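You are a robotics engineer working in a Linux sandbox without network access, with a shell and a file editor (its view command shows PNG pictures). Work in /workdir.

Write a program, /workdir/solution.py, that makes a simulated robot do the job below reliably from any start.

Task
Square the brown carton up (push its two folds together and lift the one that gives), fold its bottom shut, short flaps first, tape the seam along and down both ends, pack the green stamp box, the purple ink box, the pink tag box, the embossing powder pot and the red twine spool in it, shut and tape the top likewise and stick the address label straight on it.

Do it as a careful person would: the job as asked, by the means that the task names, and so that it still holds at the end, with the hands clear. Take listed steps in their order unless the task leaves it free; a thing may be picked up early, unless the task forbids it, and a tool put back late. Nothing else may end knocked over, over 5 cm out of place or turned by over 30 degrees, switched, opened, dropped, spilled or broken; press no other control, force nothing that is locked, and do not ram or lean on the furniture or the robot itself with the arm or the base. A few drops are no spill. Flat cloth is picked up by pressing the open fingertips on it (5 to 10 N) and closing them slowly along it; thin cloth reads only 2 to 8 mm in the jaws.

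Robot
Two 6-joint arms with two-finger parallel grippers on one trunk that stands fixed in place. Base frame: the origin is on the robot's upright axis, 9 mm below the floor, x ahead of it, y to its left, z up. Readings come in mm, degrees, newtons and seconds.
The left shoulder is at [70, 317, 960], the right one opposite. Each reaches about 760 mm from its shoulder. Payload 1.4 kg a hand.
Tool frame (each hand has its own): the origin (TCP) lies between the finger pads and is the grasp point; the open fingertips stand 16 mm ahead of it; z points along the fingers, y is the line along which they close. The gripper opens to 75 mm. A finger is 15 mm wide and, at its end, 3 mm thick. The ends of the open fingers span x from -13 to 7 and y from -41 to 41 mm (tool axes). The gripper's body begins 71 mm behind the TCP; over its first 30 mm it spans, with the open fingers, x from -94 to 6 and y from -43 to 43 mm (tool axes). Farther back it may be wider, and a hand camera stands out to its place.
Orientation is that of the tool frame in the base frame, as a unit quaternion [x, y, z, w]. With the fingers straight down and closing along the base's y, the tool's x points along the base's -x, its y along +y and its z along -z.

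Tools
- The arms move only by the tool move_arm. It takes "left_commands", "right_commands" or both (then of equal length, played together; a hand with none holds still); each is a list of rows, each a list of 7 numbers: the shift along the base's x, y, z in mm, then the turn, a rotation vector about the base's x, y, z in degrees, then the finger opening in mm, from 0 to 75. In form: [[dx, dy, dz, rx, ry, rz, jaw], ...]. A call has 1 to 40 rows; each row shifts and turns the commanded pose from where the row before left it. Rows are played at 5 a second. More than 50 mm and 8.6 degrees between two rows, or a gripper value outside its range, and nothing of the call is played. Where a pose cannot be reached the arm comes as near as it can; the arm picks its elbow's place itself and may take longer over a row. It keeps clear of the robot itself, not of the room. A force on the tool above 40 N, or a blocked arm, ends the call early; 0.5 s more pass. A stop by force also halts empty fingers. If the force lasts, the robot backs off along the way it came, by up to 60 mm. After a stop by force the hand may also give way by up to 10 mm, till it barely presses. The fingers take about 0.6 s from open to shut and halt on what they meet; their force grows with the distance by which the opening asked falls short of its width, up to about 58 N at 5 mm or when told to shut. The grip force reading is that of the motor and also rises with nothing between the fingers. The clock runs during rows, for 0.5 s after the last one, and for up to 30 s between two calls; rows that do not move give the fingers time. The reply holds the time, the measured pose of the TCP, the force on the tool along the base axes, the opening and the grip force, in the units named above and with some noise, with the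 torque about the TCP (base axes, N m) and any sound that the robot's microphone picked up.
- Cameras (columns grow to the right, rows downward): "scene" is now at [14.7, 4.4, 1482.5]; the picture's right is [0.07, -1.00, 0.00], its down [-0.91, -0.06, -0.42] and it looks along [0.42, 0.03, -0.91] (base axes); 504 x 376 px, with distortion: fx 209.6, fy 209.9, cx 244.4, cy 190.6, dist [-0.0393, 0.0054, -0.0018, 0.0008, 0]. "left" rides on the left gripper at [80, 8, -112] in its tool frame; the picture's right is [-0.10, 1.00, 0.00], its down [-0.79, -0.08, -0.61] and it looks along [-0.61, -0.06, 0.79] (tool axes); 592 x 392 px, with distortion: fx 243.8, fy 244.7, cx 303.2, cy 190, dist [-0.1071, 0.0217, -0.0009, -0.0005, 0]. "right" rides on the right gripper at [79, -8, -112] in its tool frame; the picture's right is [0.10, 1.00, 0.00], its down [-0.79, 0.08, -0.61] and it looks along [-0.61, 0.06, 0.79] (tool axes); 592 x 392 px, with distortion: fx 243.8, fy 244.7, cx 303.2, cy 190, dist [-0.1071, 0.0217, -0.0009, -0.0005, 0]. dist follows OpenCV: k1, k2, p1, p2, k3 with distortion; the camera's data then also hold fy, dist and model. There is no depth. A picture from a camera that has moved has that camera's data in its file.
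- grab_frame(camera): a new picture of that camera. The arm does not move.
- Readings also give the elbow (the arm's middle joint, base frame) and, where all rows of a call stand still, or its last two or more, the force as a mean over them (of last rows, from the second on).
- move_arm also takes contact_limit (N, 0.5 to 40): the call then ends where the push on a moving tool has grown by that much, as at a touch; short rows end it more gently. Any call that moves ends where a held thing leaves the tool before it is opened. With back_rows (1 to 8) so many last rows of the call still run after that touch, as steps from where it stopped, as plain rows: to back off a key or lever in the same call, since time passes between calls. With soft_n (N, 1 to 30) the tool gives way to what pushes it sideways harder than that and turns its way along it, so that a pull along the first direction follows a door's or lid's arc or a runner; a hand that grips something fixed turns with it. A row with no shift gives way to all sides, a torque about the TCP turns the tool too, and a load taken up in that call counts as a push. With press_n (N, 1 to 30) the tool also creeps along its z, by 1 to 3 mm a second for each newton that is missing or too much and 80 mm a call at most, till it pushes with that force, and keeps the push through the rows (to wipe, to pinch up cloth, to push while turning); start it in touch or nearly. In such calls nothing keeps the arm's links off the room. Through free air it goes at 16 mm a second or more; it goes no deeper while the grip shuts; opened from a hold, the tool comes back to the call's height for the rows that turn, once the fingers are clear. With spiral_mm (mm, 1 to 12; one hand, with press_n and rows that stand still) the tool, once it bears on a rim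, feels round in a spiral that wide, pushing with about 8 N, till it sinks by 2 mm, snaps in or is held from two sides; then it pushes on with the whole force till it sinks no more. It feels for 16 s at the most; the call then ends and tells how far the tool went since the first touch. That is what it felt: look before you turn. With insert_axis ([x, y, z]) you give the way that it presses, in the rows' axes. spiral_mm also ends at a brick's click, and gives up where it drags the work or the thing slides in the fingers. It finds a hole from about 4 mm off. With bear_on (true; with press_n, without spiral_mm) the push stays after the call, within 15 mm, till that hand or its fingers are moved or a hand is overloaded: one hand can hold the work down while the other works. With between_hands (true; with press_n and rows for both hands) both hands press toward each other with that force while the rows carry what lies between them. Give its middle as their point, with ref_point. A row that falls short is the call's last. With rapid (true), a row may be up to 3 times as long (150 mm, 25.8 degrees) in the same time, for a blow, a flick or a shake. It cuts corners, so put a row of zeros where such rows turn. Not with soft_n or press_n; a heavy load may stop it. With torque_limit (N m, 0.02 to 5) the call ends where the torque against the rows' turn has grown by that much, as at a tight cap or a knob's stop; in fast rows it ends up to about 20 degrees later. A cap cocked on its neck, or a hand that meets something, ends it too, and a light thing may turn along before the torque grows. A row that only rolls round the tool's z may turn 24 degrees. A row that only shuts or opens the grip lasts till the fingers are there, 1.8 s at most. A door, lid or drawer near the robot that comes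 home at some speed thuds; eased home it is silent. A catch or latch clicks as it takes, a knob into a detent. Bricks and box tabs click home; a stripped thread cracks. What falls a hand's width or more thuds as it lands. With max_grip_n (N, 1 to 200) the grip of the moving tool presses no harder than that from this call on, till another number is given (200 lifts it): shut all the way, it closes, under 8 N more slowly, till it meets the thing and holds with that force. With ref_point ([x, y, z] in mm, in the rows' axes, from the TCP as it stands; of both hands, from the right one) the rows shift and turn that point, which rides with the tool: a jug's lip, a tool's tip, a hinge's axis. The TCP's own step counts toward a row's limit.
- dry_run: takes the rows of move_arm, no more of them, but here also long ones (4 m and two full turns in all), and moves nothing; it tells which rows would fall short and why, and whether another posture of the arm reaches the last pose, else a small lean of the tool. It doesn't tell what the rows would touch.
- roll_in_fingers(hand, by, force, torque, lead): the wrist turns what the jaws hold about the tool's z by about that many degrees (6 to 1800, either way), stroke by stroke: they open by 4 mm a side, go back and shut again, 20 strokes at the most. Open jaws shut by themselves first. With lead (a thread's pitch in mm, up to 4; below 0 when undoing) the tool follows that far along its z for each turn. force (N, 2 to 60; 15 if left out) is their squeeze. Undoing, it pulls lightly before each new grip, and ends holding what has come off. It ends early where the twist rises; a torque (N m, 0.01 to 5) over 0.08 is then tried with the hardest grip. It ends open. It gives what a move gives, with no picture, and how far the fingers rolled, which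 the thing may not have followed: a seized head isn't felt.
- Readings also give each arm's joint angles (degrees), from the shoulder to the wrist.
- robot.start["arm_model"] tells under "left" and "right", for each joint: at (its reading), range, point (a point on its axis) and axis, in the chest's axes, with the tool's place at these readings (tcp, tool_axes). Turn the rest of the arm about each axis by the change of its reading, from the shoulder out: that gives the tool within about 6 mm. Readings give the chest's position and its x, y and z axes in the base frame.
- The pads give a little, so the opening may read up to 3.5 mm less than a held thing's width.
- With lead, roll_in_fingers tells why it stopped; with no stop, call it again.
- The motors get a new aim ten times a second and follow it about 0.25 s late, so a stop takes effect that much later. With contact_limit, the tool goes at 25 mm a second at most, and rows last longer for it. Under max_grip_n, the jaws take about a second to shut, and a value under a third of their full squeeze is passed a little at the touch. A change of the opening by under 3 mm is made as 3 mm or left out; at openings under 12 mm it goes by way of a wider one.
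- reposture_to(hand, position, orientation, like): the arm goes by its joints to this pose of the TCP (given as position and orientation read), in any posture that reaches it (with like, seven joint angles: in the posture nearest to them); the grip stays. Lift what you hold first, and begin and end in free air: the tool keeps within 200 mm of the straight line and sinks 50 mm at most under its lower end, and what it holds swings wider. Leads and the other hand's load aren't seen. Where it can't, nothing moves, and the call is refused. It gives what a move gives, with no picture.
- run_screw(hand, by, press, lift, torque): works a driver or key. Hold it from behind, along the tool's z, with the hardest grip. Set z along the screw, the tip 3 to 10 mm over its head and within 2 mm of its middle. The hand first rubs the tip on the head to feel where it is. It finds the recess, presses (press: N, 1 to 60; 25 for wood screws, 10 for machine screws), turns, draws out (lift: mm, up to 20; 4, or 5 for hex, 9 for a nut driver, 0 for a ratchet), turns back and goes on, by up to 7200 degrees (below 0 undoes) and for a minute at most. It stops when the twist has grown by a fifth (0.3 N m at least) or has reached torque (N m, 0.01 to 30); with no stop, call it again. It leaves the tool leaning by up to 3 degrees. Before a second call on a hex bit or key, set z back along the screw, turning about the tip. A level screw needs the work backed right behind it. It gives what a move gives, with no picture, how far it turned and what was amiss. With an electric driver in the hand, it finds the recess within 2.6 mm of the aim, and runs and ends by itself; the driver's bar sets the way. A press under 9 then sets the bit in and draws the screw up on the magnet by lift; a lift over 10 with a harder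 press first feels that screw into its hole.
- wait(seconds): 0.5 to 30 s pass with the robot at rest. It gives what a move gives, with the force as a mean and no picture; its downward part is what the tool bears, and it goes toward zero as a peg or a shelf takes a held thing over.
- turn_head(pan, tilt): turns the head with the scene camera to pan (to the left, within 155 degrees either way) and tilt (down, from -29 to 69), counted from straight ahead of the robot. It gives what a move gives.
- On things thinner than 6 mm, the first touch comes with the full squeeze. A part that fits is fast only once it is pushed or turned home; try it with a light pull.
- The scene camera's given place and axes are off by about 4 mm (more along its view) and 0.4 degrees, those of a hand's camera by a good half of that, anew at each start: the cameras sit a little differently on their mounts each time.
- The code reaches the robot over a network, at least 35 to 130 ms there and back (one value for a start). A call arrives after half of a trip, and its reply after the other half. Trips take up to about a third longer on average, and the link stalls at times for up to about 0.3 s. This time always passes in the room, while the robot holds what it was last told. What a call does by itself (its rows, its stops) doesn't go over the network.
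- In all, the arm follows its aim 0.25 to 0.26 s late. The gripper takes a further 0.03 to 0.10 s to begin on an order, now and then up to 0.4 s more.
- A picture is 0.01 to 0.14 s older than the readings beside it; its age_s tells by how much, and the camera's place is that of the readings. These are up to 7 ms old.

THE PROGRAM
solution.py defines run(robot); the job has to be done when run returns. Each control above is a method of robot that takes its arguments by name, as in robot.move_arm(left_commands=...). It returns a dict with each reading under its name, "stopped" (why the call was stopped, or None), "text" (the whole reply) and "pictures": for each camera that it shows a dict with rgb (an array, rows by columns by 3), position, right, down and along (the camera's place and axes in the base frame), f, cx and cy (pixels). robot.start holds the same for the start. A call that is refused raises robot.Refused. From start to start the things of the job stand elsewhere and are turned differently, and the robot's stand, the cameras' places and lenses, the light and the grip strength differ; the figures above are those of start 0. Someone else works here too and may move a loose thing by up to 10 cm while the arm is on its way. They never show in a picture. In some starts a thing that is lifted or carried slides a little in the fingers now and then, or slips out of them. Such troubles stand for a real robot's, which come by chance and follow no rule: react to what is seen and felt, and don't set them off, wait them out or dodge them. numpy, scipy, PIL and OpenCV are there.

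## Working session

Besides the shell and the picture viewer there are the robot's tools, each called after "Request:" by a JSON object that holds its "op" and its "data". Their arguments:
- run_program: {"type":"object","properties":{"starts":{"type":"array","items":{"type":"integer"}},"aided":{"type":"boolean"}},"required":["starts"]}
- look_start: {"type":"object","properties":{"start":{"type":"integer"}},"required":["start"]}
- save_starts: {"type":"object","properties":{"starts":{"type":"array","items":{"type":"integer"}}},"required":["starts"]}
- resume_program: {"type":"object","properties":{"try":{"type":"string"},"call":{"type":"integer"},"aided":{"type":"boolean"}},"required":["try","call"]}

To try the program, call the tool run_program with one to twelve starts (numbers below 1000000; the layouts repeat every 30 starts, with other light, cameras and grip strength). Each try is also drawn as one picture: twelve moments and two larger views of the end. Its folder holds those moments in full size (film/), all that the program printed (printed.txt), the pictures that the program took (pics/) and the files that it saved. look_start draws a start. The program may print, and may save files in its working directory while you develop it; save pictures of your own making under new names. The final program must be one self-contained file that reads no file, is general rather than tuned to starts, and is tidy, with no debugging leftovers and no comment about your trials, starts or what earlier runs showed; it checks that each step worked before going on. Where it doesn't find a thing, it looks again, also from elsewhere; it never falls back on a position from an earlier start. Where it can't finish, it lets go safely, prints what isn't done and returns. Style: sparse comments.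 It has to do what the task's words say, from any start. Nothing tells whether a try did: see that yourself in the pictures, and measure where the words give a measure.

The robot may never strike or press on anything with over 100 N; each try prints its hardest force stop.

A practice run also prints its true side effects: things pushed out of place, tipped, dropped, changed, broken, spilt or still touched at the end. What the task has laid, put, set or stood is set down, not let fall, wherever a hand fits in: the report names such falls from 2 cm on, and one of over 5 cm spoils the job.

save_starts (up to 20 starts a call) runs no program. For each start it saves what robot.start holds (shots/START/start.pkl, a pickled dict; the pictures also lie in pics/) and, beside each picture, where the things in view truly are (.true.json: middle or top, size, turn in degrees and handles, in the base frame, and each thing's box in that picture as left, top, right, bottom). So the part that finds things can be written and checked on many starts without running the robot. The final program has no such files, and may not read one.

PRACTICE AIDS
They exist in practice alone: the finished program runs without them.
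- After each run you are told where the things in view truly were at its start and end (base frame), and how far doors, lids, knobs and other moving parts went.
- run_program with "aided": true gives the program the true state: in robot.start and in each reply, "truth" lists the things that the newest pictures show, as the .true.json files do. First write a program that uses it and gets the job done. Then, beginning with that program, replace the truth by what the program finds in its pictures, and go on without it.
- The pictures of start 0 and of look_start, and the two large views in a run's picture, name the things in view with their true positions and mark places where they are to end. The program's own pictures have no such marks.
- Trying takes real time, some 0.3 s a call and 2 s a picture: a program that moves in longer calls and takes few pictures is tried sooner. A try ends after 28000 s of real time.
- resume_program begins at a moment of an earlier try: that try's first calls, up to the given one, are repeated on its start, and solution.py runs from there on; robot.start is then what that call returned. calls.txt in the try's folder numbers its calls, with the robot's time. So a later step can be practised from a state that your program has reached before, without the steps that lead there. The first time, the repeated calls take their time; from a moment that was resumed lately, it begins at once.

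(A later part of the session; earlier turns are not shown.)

```bash
cd /workdir && cat src/a_base.py src/b_kin.py src/c_bot.py; cat dev/lib.py dev/hooks.py
```

```text
import itertools
import math
from functools import cached_property, partial

import cv2
import numpy as np
from scipy.linalg import block_diag
from scipy.optimize import least_squares
from scipy.sparse import coo_matrix
from scipy.sparse.csgraph import connected_components
from scipy.spatial.transform import Rotation

X, Y, Z = np.eye(3)


def vec(*v):
    return np.array(v, float)


def unit(v):
    return np.asarray(v, float) / np.linalg.norm(v)


def rot(axis, deg):
    return cv2.Rodrigues(unit(axis) * math.radians(deg))[0]


def from_rotvec(deg):
    return cv2.Rodrigues(np.radians(np.asarray(deg, float)))[0]


def to_rotvec(R):
    return np.degrees(Rotation.from_matrix(R).as_rotvec())


def wrap(deg, period=360.0):
    return (deg + period / 2) % period - period / 2


def pose(p=(0, 0, 0), R=None):
    T = np.eye(4)
    T[:3, 3] = p
    if R is not None:
        T[:3, :3] = R
    return T


def inv(T):
    return pose(-T[:3, :3].T @ T[:3, 3], T[:3, :3].T)


def apply(T, p):
    return np.asarray(p, float) @ T[:3, :3].T + T[:3, 3]


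def carried(T, balls):
    """Balls (centre and radius) as placed by one frame or many."""
    centres = balls[:, :3] @ np.swapaxes(T[..., :3, :3], -1, -2) + T[..., None, :3, 3]
    return np.concatenate([centres, 0 * centres[..., :1] + balls[:, 3:]], -1)


def shifted(T, d):
    return pose(T[:3, 3] + d, T[:3, :3])


def axes(z, x):
    """Tool axes with the fingers along z and the camera's side toward x."""
    z = unit(z)
    y = unit(np.cross(z, x))
    return np.column_stack([np.cross(y, z), y, z])


TIP = vec(0, 0, 16)
DOWN = axes(-Z, -X)


def tip_at(p, R, point=TIP):
    return pose(np.asarray(p, float) - R @ point, R)


def frame(x, y, z, yaw):
    s, c = sincos(yaw)
    entries = np.broadcast_arrays(c, -s, 0, x, s, c, 0, y, 0, 0, 1, z, 0, 0, 0, 1)
    return np.stack(entries, -1).reshape(entries[0].shape + (4, 4))


def turned(T, deg):
    return T @ pose(R=rot(Z, deg))


def azimuth(v):
    return math.degrees(math.atan2(v[1], v[0]))


def heading(T):
    return azimuth(T[:3, 0])


def sincos(deg):
    return np.sin(np.radians(deg)), np.cos(np.radians(deg))


def turn_between(A, B):
    return to_rotvec(B[:3, :3] @ A[:3, :3].T)


def blend(A, B, s, point=TIP):
    R = from_rotvec(s * turn_between(A, B)) @ A[:3, :3]
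    return tip_at((1 - s) * apply(A, point) + s * apply(B, point), R, point)


def norm(v):
    return np.linalg.norm(v, axis=-1)


def dot(a, b):
    return (a * b).sum(-1)


class Failed(Exception):
    pass


# ---------------------------------------------------------------- arm geometry

HAND_BALLS = np.array([[-44, 0, -166, 33], [-44, 0, -128, 33], [10, 4, -122, 9], [32, 6, -122, 9], [54, 8, -122, 9],
                       [84, 0, -120, 22]] + [[x, y, -86, 25] for x in (-12, -42, -72) for y in (-20, 20)], float)
FINGER_BALLS = np.array([[0, -1, 11, 5], [-4, -3, -2, 10], [-2, 0, -24, 13], [-24, 0, -26, 13],
                         [-6, 11, -55, 18], [-38, 11, -55, 18], [-72, 11, -62, 18]], float)
ARM_RADII = np.array([36] * 5 + [44, 44] + [30] * 6 + [38, 32, 32], float)


class Kinematics:
    """A base yaw, three parallel pitch joints, then a wrist yaw and a roll whose axes meet."""

    USED = [0, 1, 3, 4, 5, 6]

    def __init__(self, start, hand):
        model = start["arm_model"][hand]
        T = pose(start["chest position"], np.array(start["chest axes"]).T)
        p, d = [], []
        for i, level in zip(self.USED, (0, 0, 90, 0, 90, 0)):
            point = np.array(model["point"][i])
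            p.append(apply(T, point))
            d.append(T[:3, :3] @ model["axis"][i])
            R = rot(model["axis"][i], level - model["at"][i])
            T = T @ pose(point - R @ point, R)
        self.signs = np.sign([d[0][2], 1, 1, 1, d[4][2], d[5][0]])
        self.low, self.high = np.sort([self.angles(end) for end in np.array(model["range"]).T], 0)
        self.high[2] -= 6
        self.base, self.stand = vec(p[0][0], p[0][1], p[1][2]), np.eye(3)
        self.shoulder, self.upper, self.fore = p[1][0] - p[0][0], p[2][2] - p[1][2], p[3] - p[2]
        self.wrist = p[4][0] - p[3][0]
        self.centre = axes(X, -Z).T @ (p[3] + self.wrist * X - apply(T, model["tcp"]))

    def angles(self, readings):
        return self.signs * (np.array(readings)[self.USED] - (0, 0, 0, 0, 90, 0))

    def chain(self, q):
        """Tool pose, a point on each joint's axis, the axes, and the forearm's root; for one posture or many."""
        q = np.asarray(q, float)[..., None]
        s, c = sincos(q[..., 0, :])
        ahead, left, up = self.stand.T
        out, side = c * ahead + s * left, c * left - s * ahead

        def pitched(deg):
            s, c = sincos(deg)
            return s * out + c * up, s * up - c * out

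        shoulder = self.base + self.shoulder * out
        elbow = shoulder + self.upper * pitched(q[..., 1, :])[0]
        along, top = pitched(q[..., 1:3, :].sum(-2))
        root = elbow + self.fore[2] * top
        knuckle = root + self.fore[0] * along
        along, top = pitched(q[..., 1:4, :].sum(-2))
        wrist = knuckle + self.wrist * along
        s, c = sincos(q[..., 4, :])
        z, across = c * along + s * side, c * side - s * along
        s, c = sincos(q[..., 5, :])
        T = np.zeros(z.shape[:-1] + (4, 4))
        T[..., :3, :3] = np.stack([s * across - c * top, c * across + s * top, z], -1)
        T[..., :3, 3] = wrist - T[..., :3, :3] @ self.centre
        T[..., 3, 3] = 1
        points = np.stack([self.base + 0 * z, shoulder, elbow, knuckle, wrist, wrist], -2)
        return T, points, np.stack([0 * z + up, side, side, side, top, z], -2), root

    def fk(self, q):
        return self.chain(q)[0]

    def torque(self, q, point, force):
        """Newton metres at the joints that make a point of the tool push with this force."""
        T, points, dirs, _ = self.chain(q)
        return dot(np.cross(apply(T, point) - points, force), dirs) / 1000

    def weight(self, q):
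        """Newton metres at the joints that carry the arm itself."""
        T, points, dirs, _ = self.chain(q)
        masses = ((points[2], 15, 2), (points[3], 9, 3), (points[4], 7, 4), (apply(T, (-36, 0, -88)), 8, 6))
        return sum(dot(np.cross(p - points, w * Z), dirs) * (np.arange(6) < n) for p, w, n in masses) / 1000

    def solve(self, T):
        """Joint angles for one pose or many, and the degrees left to the nearest limit."""
        T = inv(pose(self.base, self.stand)) @ T
        x, z = T[..., :3, 0], T[..., :3, 2]
        W = T[..., :3, 3] + T[..., :3, :3] @ self.centre
        yaw = np.arctan2(W[..., 1], W[..., 0])
        out = np.stack([np.cos(yaw), np.sin(yaw), 0 * yaw], -1)
        pitch = np.arctan2(-z[..., 2], dot(z, out))
        aside = np.arcsin(np.clip(dot(z, np.cross(Z, out)), -1, 1))
        under = -np.sin(pitch)[..., None] * out - np.cos(pitch)[..., None] * Z
        roll = np.arctan2(dot(np.cross(under, x), z), dot(under, x))
        r = dot(W, out) - self.shoulder - self.wrist * np.cos(pitch)
        h = W[..., 2] + self.wrist * np.sin(pitch)
        a, b, span = self.upper, norm(self.fore), np.hypot(r, h)
        bend = np.arccos(np.clip((span ** 2 - a * a - b * b) / (2 * a * b), -1, 1))
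        shoulder = np.arctan2(r, h) - np.arctan2(b * np.sin(bend), a + b * np.cos(bend))
        elbow = bend + math.atan2(self.fore[2], self.fore[0])
        q = np.degrees(np.stack([yaw, shoulder, elbow, pitch - shoulder - elbow + np.pi / 2, aside, roll], -1))
        return q, np.minimum(np.minimum(q - self.low, self.high - q).min(-1), (a + b - span) / 1.5)

    def nearest(self, goal, point=TIP, margin=5):
        """The reachable pose most like the goal that has a point of the tool in the same place."""
        q, left = self.solve(goal)
        if left >= margin - 0.01:
            return goal
        low, high = self.low + margin, self.high - margin
        low[2] = 34
        place = apply(goal, point)

        def miss(q):
            T = self.fk(q)
            return np.r_[apply(T, point) - place, 4 * (T - goal)[:3, :3].ravel()]

        return self.fk(least_squares(miss, np.clip(q, low + 0.1, high - 0.1), bounds=(low, high), ftol=1e-5).x)

    def balls(self, q, jaw, held=None):
        """Balls (centre and radius) that cover the arm, the hand and what it holds."""
        T, p, dirs, root = self.chain(q)
        arm = [p[..., 1, :] + s * (p[..., 2, :] - p[..., 1, :]) for s in np.linspace(0, 1, 6)]
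        arm += [root + s * (p[..., 3, :] - root) for s in np.linspace(0, 1, 8)]
        arm += [p[..., 4, :] + d * dirs[..., 4, :] for d in (45, 74)]
        finger = FINGER_BALLS + (0, jaw / 2, 0, 0)
        hand = np.vstack([HAND_BALLS, finger, finger * (1, -1, 1, 1)] + ([] if held is None else [held]))
        arm = np.stack(arm, -2)
        return np.concatenate([np.concatenate([arm, 0 * arm[..., :1] + ARM_RADII[:, None]], -1), carried(T, hand)], -2)


# ---------------------------------------------------------------- motion

STIFFNESS = np.radians(vec(80, 80, 80, 10, 10, 10))
NO_FORCE = np.zeros(3)
FRICTION = vec(0.12, 0.3, 0.28, 0.25, 0.25, 0.22)
FLEX = vec(0.03, 0.035, 0.025, 0.31, 0.7, 0.3)
BACKLASH = -vec(0.12, 0.02, 0, 0.01, 0.02, 0.01)


def detour(start, end, rooms, spread, wanted):
    """A short path that keeps each kind of room as wanted, or as much as its ends allow; and what it lacks of that."""
    s = np.linspace(0, 1, 21)
    bends = np.array([np.interp(s, (0, 0.25, 0.75, 1), shape) for shape in ((0, 1, 0, 0), (0, 0, 1, 0))]).T
    line = start + s[:, None] * (end - start)
    direct = np.array(rooms(line[None]))
    need = np.minimum(wanted, np.minimum(direct[..., :1] + 2 * wanted * s, direct[..., -1:] + 2 * wanted * (1 - s)))
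    best, lack, random = np.zeros((2, len(start))), need - direct, np.random.default_rng(0)
    for scale in (1, 1, 0.6, 0.4, 0.25, 0.15) if lack.max() > 0.15 * wanted else ():
        tries = best + scale * np.linspace(0, 1.3, 90)[:, None, None] * random.normal(0, spread, (90,) + best.shape)
        paths = line + bends @ tries
        lacks = np.maximum(need - rooms(paths), 0).max(0)
        i = (dot(lacks, lacks) + 20 * norm(np.diff(paths, axis=1) / spread).sum(1)).argmin()
        best, lack = tries[i], lacks[i]
    return line + bends @ best, lack.max()


def as_balls(points, radius=0):
    return np.pad(points, ((0, 0), (0, 1)), constant_values=radius)


def apart(balls, others):
    a, b = balls[..., :3], np.swapaxes(others[..., :3], -1, -2)
    squared = dot(a, a)[..., None] + (b * b).sum(-2)[..., None, :] - 2 * a @ b
    return (np.sqrt(abs(squared)) - balls[..., 3:] - others[..., None, :, 3]).min((-1, -2))


def clearance(balls, solids):
    return np.min([solid.gap(balls).min(-1) for solid in solids], 0, initial=np.inf)


class Arm:
    """The joints are springs: a force is made by aiming beyond the pose wanted."""

    def __init__(self, start, name):
        self.name, self.side = name, 1 if name == "left" else -1
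        self.kin, self.told = Kinematics(start, name), Kinematics(start, name)
        self.offset, self.trim, self.sense = np.zeros((3, 6))
        self.mount = np.eye(4)
        self.jaw = np.clip(start[name + "_width"], 0, 75)
        self.release()
        self.read(start)
        self.camera = inv(self.reading) @ camera_pose(start["pictures"][name])
        self.resync()

    def release(self):
        self.point, self.load, self.thing, self.held = TIP, (TIP, 0), None, None

    def hold(self, thing, grasp, point=None, load=(TIP, 0)):
        """The grasp, the working point and the weight's place are given in the thing's frame."""
        back, corners = inv(grasp), thing.corners[::1 + len(thing.corners) // 36]
        self.thing, self.grasp, self.hold_as = thing, grasp, partial(self.hold, thing, point=point, load=load)
        self.point, self.load = TIP if point is None else apply(back, point), (apply(back, load[0]), load[1])
        self.held = carried(back, as_balls(corners, 4))

    def read(self, reply):
        self.q = self.kin.angles(reply[self.name + "_joint angles"])
        self.reading = pose(reply[self.name + "_position"],
                            Rotation.from_quat(reply[self.name + "_orientation"]).as_matrix())
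        self.width = reply[self.name + "_width"]

    def resync(self):
        self.force = NO_FORCE
        self.sent, self.goal = self.reading, self.pose
        self.track = self.kin.solve(self.goal)[0]

    def effort(self, q, force):
        return self.kin.torque(q, self.point, force) + self.kin.torque(q, self.load[0], self.load[1] * Z)

    def misreading(self, q, effort, sense):
        return self.offset + BACKLASH * sense - FLEX * (self.kin.weight(q) + effort)

    @property
    def pose(self):
        true = self.q + self.misreading(self.q, self.effort(self.q, self.force), self.sense)
        return self.kin.fk(true) @ inv(self.told.fk(self.q)) @ self.reading

    @property
    def tip(self):
        return apply(self.pose, self.point)

    def bearing(self, p):
        return azimuth(np.asarray(p)[:2] - self.kin.base[:2])

    def balls(self, bare=False):
        return self.kin.balls(self.kin.solve(self.pose)[0], self.width, None if bare else self.held)

    def mirrored(self, q):
        return vec(*q) * (-self.side, 1, 1, 1, -self.side, -self.side)

    def room(self, q, solids=(), other=None, jaw=None, bare=False):
        """Millimetres between the arm in these postures and the robot itself, the solids or the other arm's balls."""
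        jaw = self.jaw if jaw is None else jaw
        aimed, balls = self.told.balls(q - self.offset, jaw), self.kin.balls(q, jaw, None if bare else self.held)[..., 6:, :]
        own = np.minimum(apart(aimed[..., 14:, :], aimed[..., :5, :]), clearance(aimed[..., 6:, :], ROBOT_BODY)) - 10
        return np.minimum(np.minimum(own, clearance(balls, solids)), np.inf if other is None else apart(balls, other) - 10)

    def command(self, T, force):
        """The pose to send so that the tool comes to rest at T, pushing with this force."""
        kin = self.kin
        q = kin.solve(kin.nearest(T, self.point))[0]
        self.sense = np.clip(self.sense + (q - self.track) / 0.15, -1, 1)
        self.track = q
        effort = self.effort(q, force)
        aim = q - self.misreading(q, effort, self.sense) + effort / STIFFNESS + FRICTION * self.sense + self.trim
        low = np.maximum(kin.low + 0.5, (-180, -180, 20, -180, -180, -180))
        return self.told.fk(np.clip(aim, low, kin.high - 0.5))


class Bot:
    def __init__(self, robot):
        self.robot = robot
        self.arms = self.left, self.right = Arm(robot.start, "left"), Arm(robot.start, "right")
        self.mount = np.eye(4)
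        self.heard = ""

    def call(self, name, **arguments):
        try:
            reply = getattr(self.robot, name)(**arguments)
        except self.robot.Refused as refusal:
            raise Failed(f"{name} was refused: {refusal}")
        if "left_position" in reply:
            for arm in self.arms:
                arm.read(reply)
        self.heard += str(reply.get("heard", ""))
        for arm in self.arms:
            gone = f"({arm.name} hand): the held thing left" in str(reply.get("stopped"))
            if arm.thing and (gone or arm.width < min(np.ptp(arm.thing.corners, axis=0).min() - 2, 8)):
                raise self.lose(arm)
        return reply

    def lose(self, arm):
        thing = arm.thing
        thing.values[:2], thing.lost = (arm.pose @ inv(arm.grasp))[:2, 3], True
        arm.release()
        for arm in self.arms:
            arm.resync()
        return Failed(f"the {thing.name} slipped out of the fingers")

    def move(self, paths, speed=35, turn=6.5, jaw=None, **options):
        """Plays waypoints (a pose, or a pose and a force) for one arm or both. False if it ended early."""
        length = max(map(len, paths.values()))
        ways = {}
        for arm, path in paths.items():
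            way = [(arm.goal, arm.force)] + [w if isinstance(w, tuple) else (w, NO_FORCE) for w in path]
            ways[arm] = way + way[-1:] * (length + 1 - len(way))
            arm.jaw = arm.jaw if jaw is None else jaw
        rows = []
        for i in range(length):
            legs = {arm: way[i] + way[i + 1] for arm, way in ways.items()}
            n = math.ceil(max(max(norm(B[:3, 3] - A[:3, 3]) / speed, norm(turn_between(A, B)) / turn,
                                  norm(g - f) / 2.5, 1) for A, f, B, g in legs.values()) - 0.01)
            for s in np.arange(1, n + 1) / n:
                for arm, (A, f, B, g) in legs.items():
                    arm.goal, arm.force = blend(A, B, s, arm.point), f + s * (g - f)
                rows += self.rows_to({arm: arm.command(arm.goal, arm.force) for arm in legs})
        for i in range(0, len(rows), 40):
            reply = self.call("move_arm", **options,
                              **{arm.name + "_commands": [row[arm] for row in rows[i:i + 40]] for arm in paths})
            if reply["stopped"] or "as far as the arm can" in reply["text"] or "would meet" in reply["text"]:
                for arm in paths:
                    arm.resync()
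                return False
        return True

    @staticmethod
    def rows_to(commands):
        steps = {arm: np.r_[T[:3, 3] - arm.sent[:3, 3], turn_between(arm.sent, T)] for arm, T in commands.items()}
        n = math.ceil(max(max(norm(step[:3]) / 49, norm(step[3:]) / 8.5, 0.5) for step in steps.values()))
        for arm, T in commands.items():
            arm.sent = T
        return [{arm: [*map(float, step / n), float(arm.jaw)] for arm, step in steps.items()}] * n

    def go(self, arm, *path, **options):
        return self.move({arm: path}, **options)

    def both(self, path_of, **options):
        return self.move({arm: path_of(arm) for arm in self.arms}, **options)

    def grip(self, arm, jaw, **options):
        self.go(arm, *[(arm.goal, arm.force)] * 2, jaw=jaw, **options)
        return arm.width

    def settle(self, *arms, times=2):
        """Takes out what friction and load leave between the goal and the pose reached."""
        for _ in range(times):
            for arm in arms:
                miss = arm.track - arm.kin.solve(arm.pose)[0]
                beyond = miss * arm.sense < 0
                arm.trim = arm.trim + np.where(beyond, miss - np.clip(miss, -FRICTION, FRICTION), miss)
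                arm.sense = np.where(beyond & (abs(miss) > 0.12), np.sign(miss), arm.sense)
            self.move({arm: [arm.goal] for arm in arms})

    def travel(self, goals, fences, solids, jaw=None, haste=1):
        """Moves one arm or both to free poses, by the joints and around what is in the way."""
        def rooms(q):
            limits = np.minimum(np.minimum(q - arm.kin.low, arm.kin.high - q).min(-1), q[..., 2] - 28)
            balls = arm.kin.balls(q, arm.jaw, arm.held)[..., 6:, :]
            return arm.room(q, (), other), clearance(balls, fences), clearance(balls, solids or fences), 10 * limits

        plans = []
        for order in itertools.permutations(goals):
            paths, worst = {}, 0
            other = next((arm.balls() for arm in self.arms if arm not in goals), None)
            for arm in order:
                end = arm.kin.solve(arm.kin.nearest(goals[arm], arm.point))[0]
                paths[arm], lack = detour(arm.track, end, rooms, vec(10, 14, 18, 18, 14, 20), 25)
                other, worst = arm.kin.balls(paths[arm], arm.jaw, arm.held), max(worst, lack)
            plans.append((worst, paths))
            if worst < 8:
                break
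        worst, paths = min(plans, key=lambda plan: plan[0])
        if worst > 24:
            raise Failed("there is no free way for the arm")
        ways = {arm: arm.kin.fk(path) for arm, path in paths.items()}
        rows = np.max([[max(norm(B[:3, 3] - A[:3, 3]) / 42, norm(turn_between(A, B)) / 7.5, 1e-3) for A, B in zip(way, way[1:])]
                       for way in ways.values()], 0)
        pace = np.r_[0.4, np.ones(int(rows.sum())), 0.5, 0.2]
        stops = np.interp(pace.cumsum() / pace.sum(), np.r_[0, rows.cumsum() / rows.sum()], range(21))
        for arm in paths:
            arm.trim = 0 * arm.trim
        return self.move({arm: list(arm.kin.fk(np.array([np.interp(stops, range(21), q) for q in path.T]).T))
                          for arm, path in paths.items()}, 49 * haste, 8.5 * haste, jaw)


import glob,pickle,json,sys,os,time
for _f in sorted(glob.glob('/workdir/src/*.py')): exec(compile(open(_f).read(),_f,'exec'))
np.set_printoptions(precision=1,suppress=True,linewidth=220)
def start_of(n): return pickle.load(open(f'/workdir/shots/{n%30}/start.pkl','rb'))
def truth_of(n): return {t['name']:t for c in ('scene','left','right') for t in json.load(open(f'/workdir/shots/{n%30}/pics/000_{c}.true.json'))['things']}
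class _R: pass
def load047(n,sel=None):
    start,data=pickle.load(open(f'/workdir/runs/047_start{n}/cal.pkl','rb'))
    r=_R(); r.start=dict(start,pictures=start_of(n)['pictures']); bot=Bot(r); views=[]; truth={}
    for i,d in enumerate(data):
        k=(i-3)//2
        for t in d['truth']: truth[t['name']]=t
        if sel is not None and 0<=k<20 and k not in sel: continue
        for a in bot.arms: a.__dict__.update(d['arms'][a.name])
        v=View(bot,d['cam'],d['pic']); v.k=k; v.truth={t['name']:t for t in d['truth']}; views.append(v)
    return bot,views,truth
S047=[1,3,7,8,12,16,22,25]
def cal047(n):
    bot,views,truth=load047(n); fn=f'/workdir/dev/cache/e{n}.pkl'
    if not os.path.exists(fn):
        global sightings
        _s=sightings; sightings=lambda v: pickle.load(open(f'/workdir/dev/cache/s{n}.pkl','rb'))
        pickle.dump(calibrate(bot,views),open(fn,'wb')); sightings=_s
    r=pickle.load(open(fn,'rb')); apply_errors(bot,views,r[0]); bot.marks=r[3]
    return bot,views,truth
def crop(v,p,r,size=300,im=None):
    c=v.project(vec(*p)); h=r*v.K[0,0]/norm(vec(*p)-v.eye)*1.15; s=size/2/h
    M=np.array([[s,0,size/2-s*c[0]],[0,s,size/2-s*c[1]]])
    return cv2.warpAffine(np.ascontiguousarray(v.rgb[...,::-1]) if im is None else im,M,(size,size),flags=cv2.INTER_CUBIC),M
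def mont(ims,cols,fn='/workdir/v/m.png'):
    ims=list(ims)+[0*ims[0]]*(-len(ims)%cols)
    cv2.imwrite(fn,np.vstack([np.hstack(ims[i:i+cols]) for i in range(0,len(ims),cols)]))
def overlay(v,solids,p,r,size=450):
    im,M=crop(v,p,r,size); o=Outline(v,solids,4)
    if len(o.points):
      for u,i,s in zip(v.project(o.points)@M[:,:2].T+M[:,2],o.inner,o.support()):
        cv2.circle(im,tuple((u*16).astype(int)),16,(255,255,0) if i else (0,255,0) if s>.3 else (0,0,255),-1,cv2.LINE_AA,4)
    return im
def oldview(f,bot=[]):
    if not bot: r=_R(); r.start=start_of(9); bot.append(Bot(r))
    b=bot[0]; p=pickle.load(open(f,'rb')); v=View(b,'scene',p); v.pose=p['C']; v.eye=v.pose[:3,3]
    v.balls=np.vstack([a.kin.balls(a.kin.solve(p['hands'][a.name])[0],20) for a in b.arms])
    v.truth={t['name'].replace('brown carton ',''):t for t in p['truth']}
    return v
def layout(n):
    T=truth_of(n)
    if n in S047: T=dict({t['name']:t for d in pickle.load(open(f'/workdir/runs/047_start{n}/cal.pkl','rb'))[1] for t in d['truth']},**T)
    zt=[t['foot_top_z'][0]-6*k.endswith(('box','pot','spool')) for k,t in T.items() if 'foot_top_z' in t and k!='address label'][0]; L={'table':zt}
    P={'':(0,0),' back bottom flap':(150,-88.5),' left bottom flap':(-30,-85),' back wall':(150,0),' left wall':(-30,0),' back top flap':(150,88.5),' left top flap':(-30,85),' front bottom flap':(0,-88.5),' right bottom flap':(180,-85)}
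    a,b=np.array([(complex(*p)-75,complex(*T['brown carton'+k]['centre'][:2])) for k,p in P.items() if 'brown carton'+k in T]).T
    r=((b-b.mean())*(a-a.mean()).conj()).sum(); r/=abs(r); c=b.mean()-r*a.mean(); L['flat']=vec(c.real,c.imag,zt,np.angle(r,deg=True))
    if 'red tape gun' in T: g=T['red tape gun']; L['gun']=vec(*g['handles'][0],g['yaw'])
    if 'order goods board' in T: t=T['order goods board']; L['tray']=vec(*t['centre'][:2],zt,t['yaw'])
    if 'address label' in T: t=T['address label']; L['label']=vec(*t['centre'],t['yaw']+90)
    for k,t in T.items():
        if k.endswith(('box','pot','spool')): L[k]=vec(*t['centre'][:2],t['foot_top_z'][0],t['yaw'])
    return L
class _U(pickle.Unpickler):
    def persistent_load(s, name): return globals().get(name)
def load(fn): return _U(open(fn,'rb')).load()

def survey_of(n):
    fs=sorted(glob.glob(f'/workdir/runs/*_start{n}/survey.pkl'))
    vs=load(fs[-1])
    for v in vs: v.arm=v.rgb.shape[1]!=504
    return vs
# ---- dev hooks (never in the final program)
import pickle, base64, zlib, io, time, traceback
np.set_printoptions(precision=1, suppress=True, linewidth=220)
_D = dict(n=0, t=0, k=0, truth={})
def log(*a):
    s = " ".join(" ".join(str(x).split()) if isinstance(x, np.ndarray) else '%.2f' % x if isinstance(x, float) else str(x) for x in a).replace('[ ', '[').replace('. ', ' ').replace('.]', ']')
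    with open("log.txt", "a") as f: f.write('%d t%.0f %s\n' % (_D['n'], _D['t'], s))
class _Spy:
    def __init__(s, r): s.r = r; s.start = r.start; s.Refused = r.Refused
    def __getattr__(s, name):
        def f(**kw):
            r = getattr(s.r, name)(**kw); _D['n'] += 1; _D['t'] = r.get('time_s', _D['t'])
            for t in r.get('truth') or []: _D['truth'][t['name']] = dict(t, n=_D['n'])
            odd = {k: r[k] for k in r if k not in ('text', 'time_s', 'chest position', 'chest axes', 'head pan, tilt', 'truth', 'pictures', 'taken', 'stops so far', 'hardest press of base, trunk or arm so far') and r[k] is not None and not k.endswith(('_position', '_orientation', '_ft_force', '_wrist_torque', '_width', '_grasp_force', '_joint angles', '_elbow', "tool's z of", 'mean force'))}
            for h in 'left','right':
                if name!='grab_frame' and norm(vec(*r.get(h+'_ft_force',(0,0,0))))>28: log('  FORCE',h,r[h+'_ft_force'],r[h+'_joint angles'])
            if odd: log('  !!', odd)
            return r
        return f
def _strip(v):
    w = object.__new__(View); w.__dict__ = {k: x for k, x in v.__dict__.items() if k not in ('bot', 'arm', 'colours', 'clear')}; return w
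class _P(pickle.Pickler):
    def persistent_id(s, o):
        if isinstance(o, _Spy): return '_robot'
        if (isinstance(o, type) or type(o) is type(log)) and globals().get(o.__name__) is o and o.__module__ == log.__module__: return o.__name__
class _U(pickle.Unpickler):
    def persistent_load(s, name): return globals().get(name)
def dump(o, fn):
    with open(fn, 'wb') as f: _P(f).dump(o)
def _overlay(v, solids, size=400):
    c = np.vstack([s.corners for s in solids]); p = (c.min(0) + c.max(0)) / 2; r = max(norm(c - p).max(), 60)
    u = v.project(p); s = size / 2.2 / (r * v.K[0, 0] / norm(p - v.eye)); M = np.array([[s, 0, size / 2 - s * u[0]], [0, s, size / 2 - s * u[1]]])
    im = cv2.warpAffine(np.ascontiguousarray(v.rgb[..., ::-1]), M, (size, size), flags=cv2.INTER_CUBIC); o = Outline(v, solids, 4)
    for u, i, s in zip(v.project(o.points) @ M[:, :2].T + M[:, 2], o.inner, o.support() if len(o.points) else []):
        cv2.circle(im, tuple((u * 16).astype(int)), 10, (255, 255, 0) if i else (0, 255, 0) if s > .3 else (0, 0, 255), -1, cv2.LINE_AA, 4)
    return im
def snap(views, solids): cv2.imwrite('g%03d.jpg' % _D['n'], np.hstack([_overlay(v, solids) for v in views[:3]])); dump((solids, [_strip(v) for v in views]), 'g%03d.pkl' % _D['n'])
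def _true(name):
    T = {k: t for k, t in _D['truth'].items() if t['n'] > _D['n'] - 3}
    if name == 'carton':
        t = T.get('brown carton inside')
        return (str(t['top']) + ' %d ' % t['yaw'] if t else '') + ' '.join('%s=%d' % (''.join(w[0] for w in n.split()[2:]).upper()[:2], t['now']) for n, t in sorted(T.items()) if 'now' in t and abs(t['now']) > 1.5 and 'back wall' not in n and 'right wall' not in n and not (abs(t['now'] - 90) < 1.1 and ('left' in n or 'right' in n)))
    return [(t.get('handles', [t['centre']])[0], t['yaw']) for k, t in T.items() if name in k] or ''
def _watch(cls):
    old = cls.fit
    def fit(self, views, *a, **kw):
        before = self.values.copy(); ok = old(self, views, *a, **kw)
        if type(self).fit is fit:
            log('  fit', self.name, 'ok' if ok else 'NO', float(self.score), self.values, 'd', (self.values - before)[:4], _true(self.name))
            fn = 'f%03d_%s' % (_D['n'], self.name.split()[0])
            cv2.imwrite(fn + '.jpg', np.hstack([_overlay(v, self.solids) for v in views[:3]]))
            dump((self, before, [_strip(v) for v in views[:3]], a, kw), fn + '.pkl')
        return ok
    cls.fit = fit
def run(robot):
    for cls in (Thing, Carton): _watch(cls)
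    globals()['_robot'] = spy = _Spy(robot)
    if RESUME:
        job, _D['n'], first = _U(io.BytesIO(zlib.decompress(base64.b64decode(RESUME)))).load()
    else: job, first = Job(spy), 0
    _cal = calibrate
    def cal(bot, views):
        r = _cal(bot, views); dump([_strip(v) for v in views], 'survey.pkl'); log('  cal', bot.left.offset, bot.right.offset); return r
    globals()['calibrate'] = cal
    try:
        for i, (words, step) in enumerate(job.steps() + [('end', lambda: None)]):
            if i < first: continue
            dump((job, _D['n'], i), 'state%d.pkl' % i)
            if i > UNTIL: break
            log('STEP', i, words); step()
        print('reached', i, _D['n'], _D['t'])
    except Exception as e:
        log('FAILED', traceback.format_exc(-3)); print('FAILED', i, _D['n'], repr(e))
```

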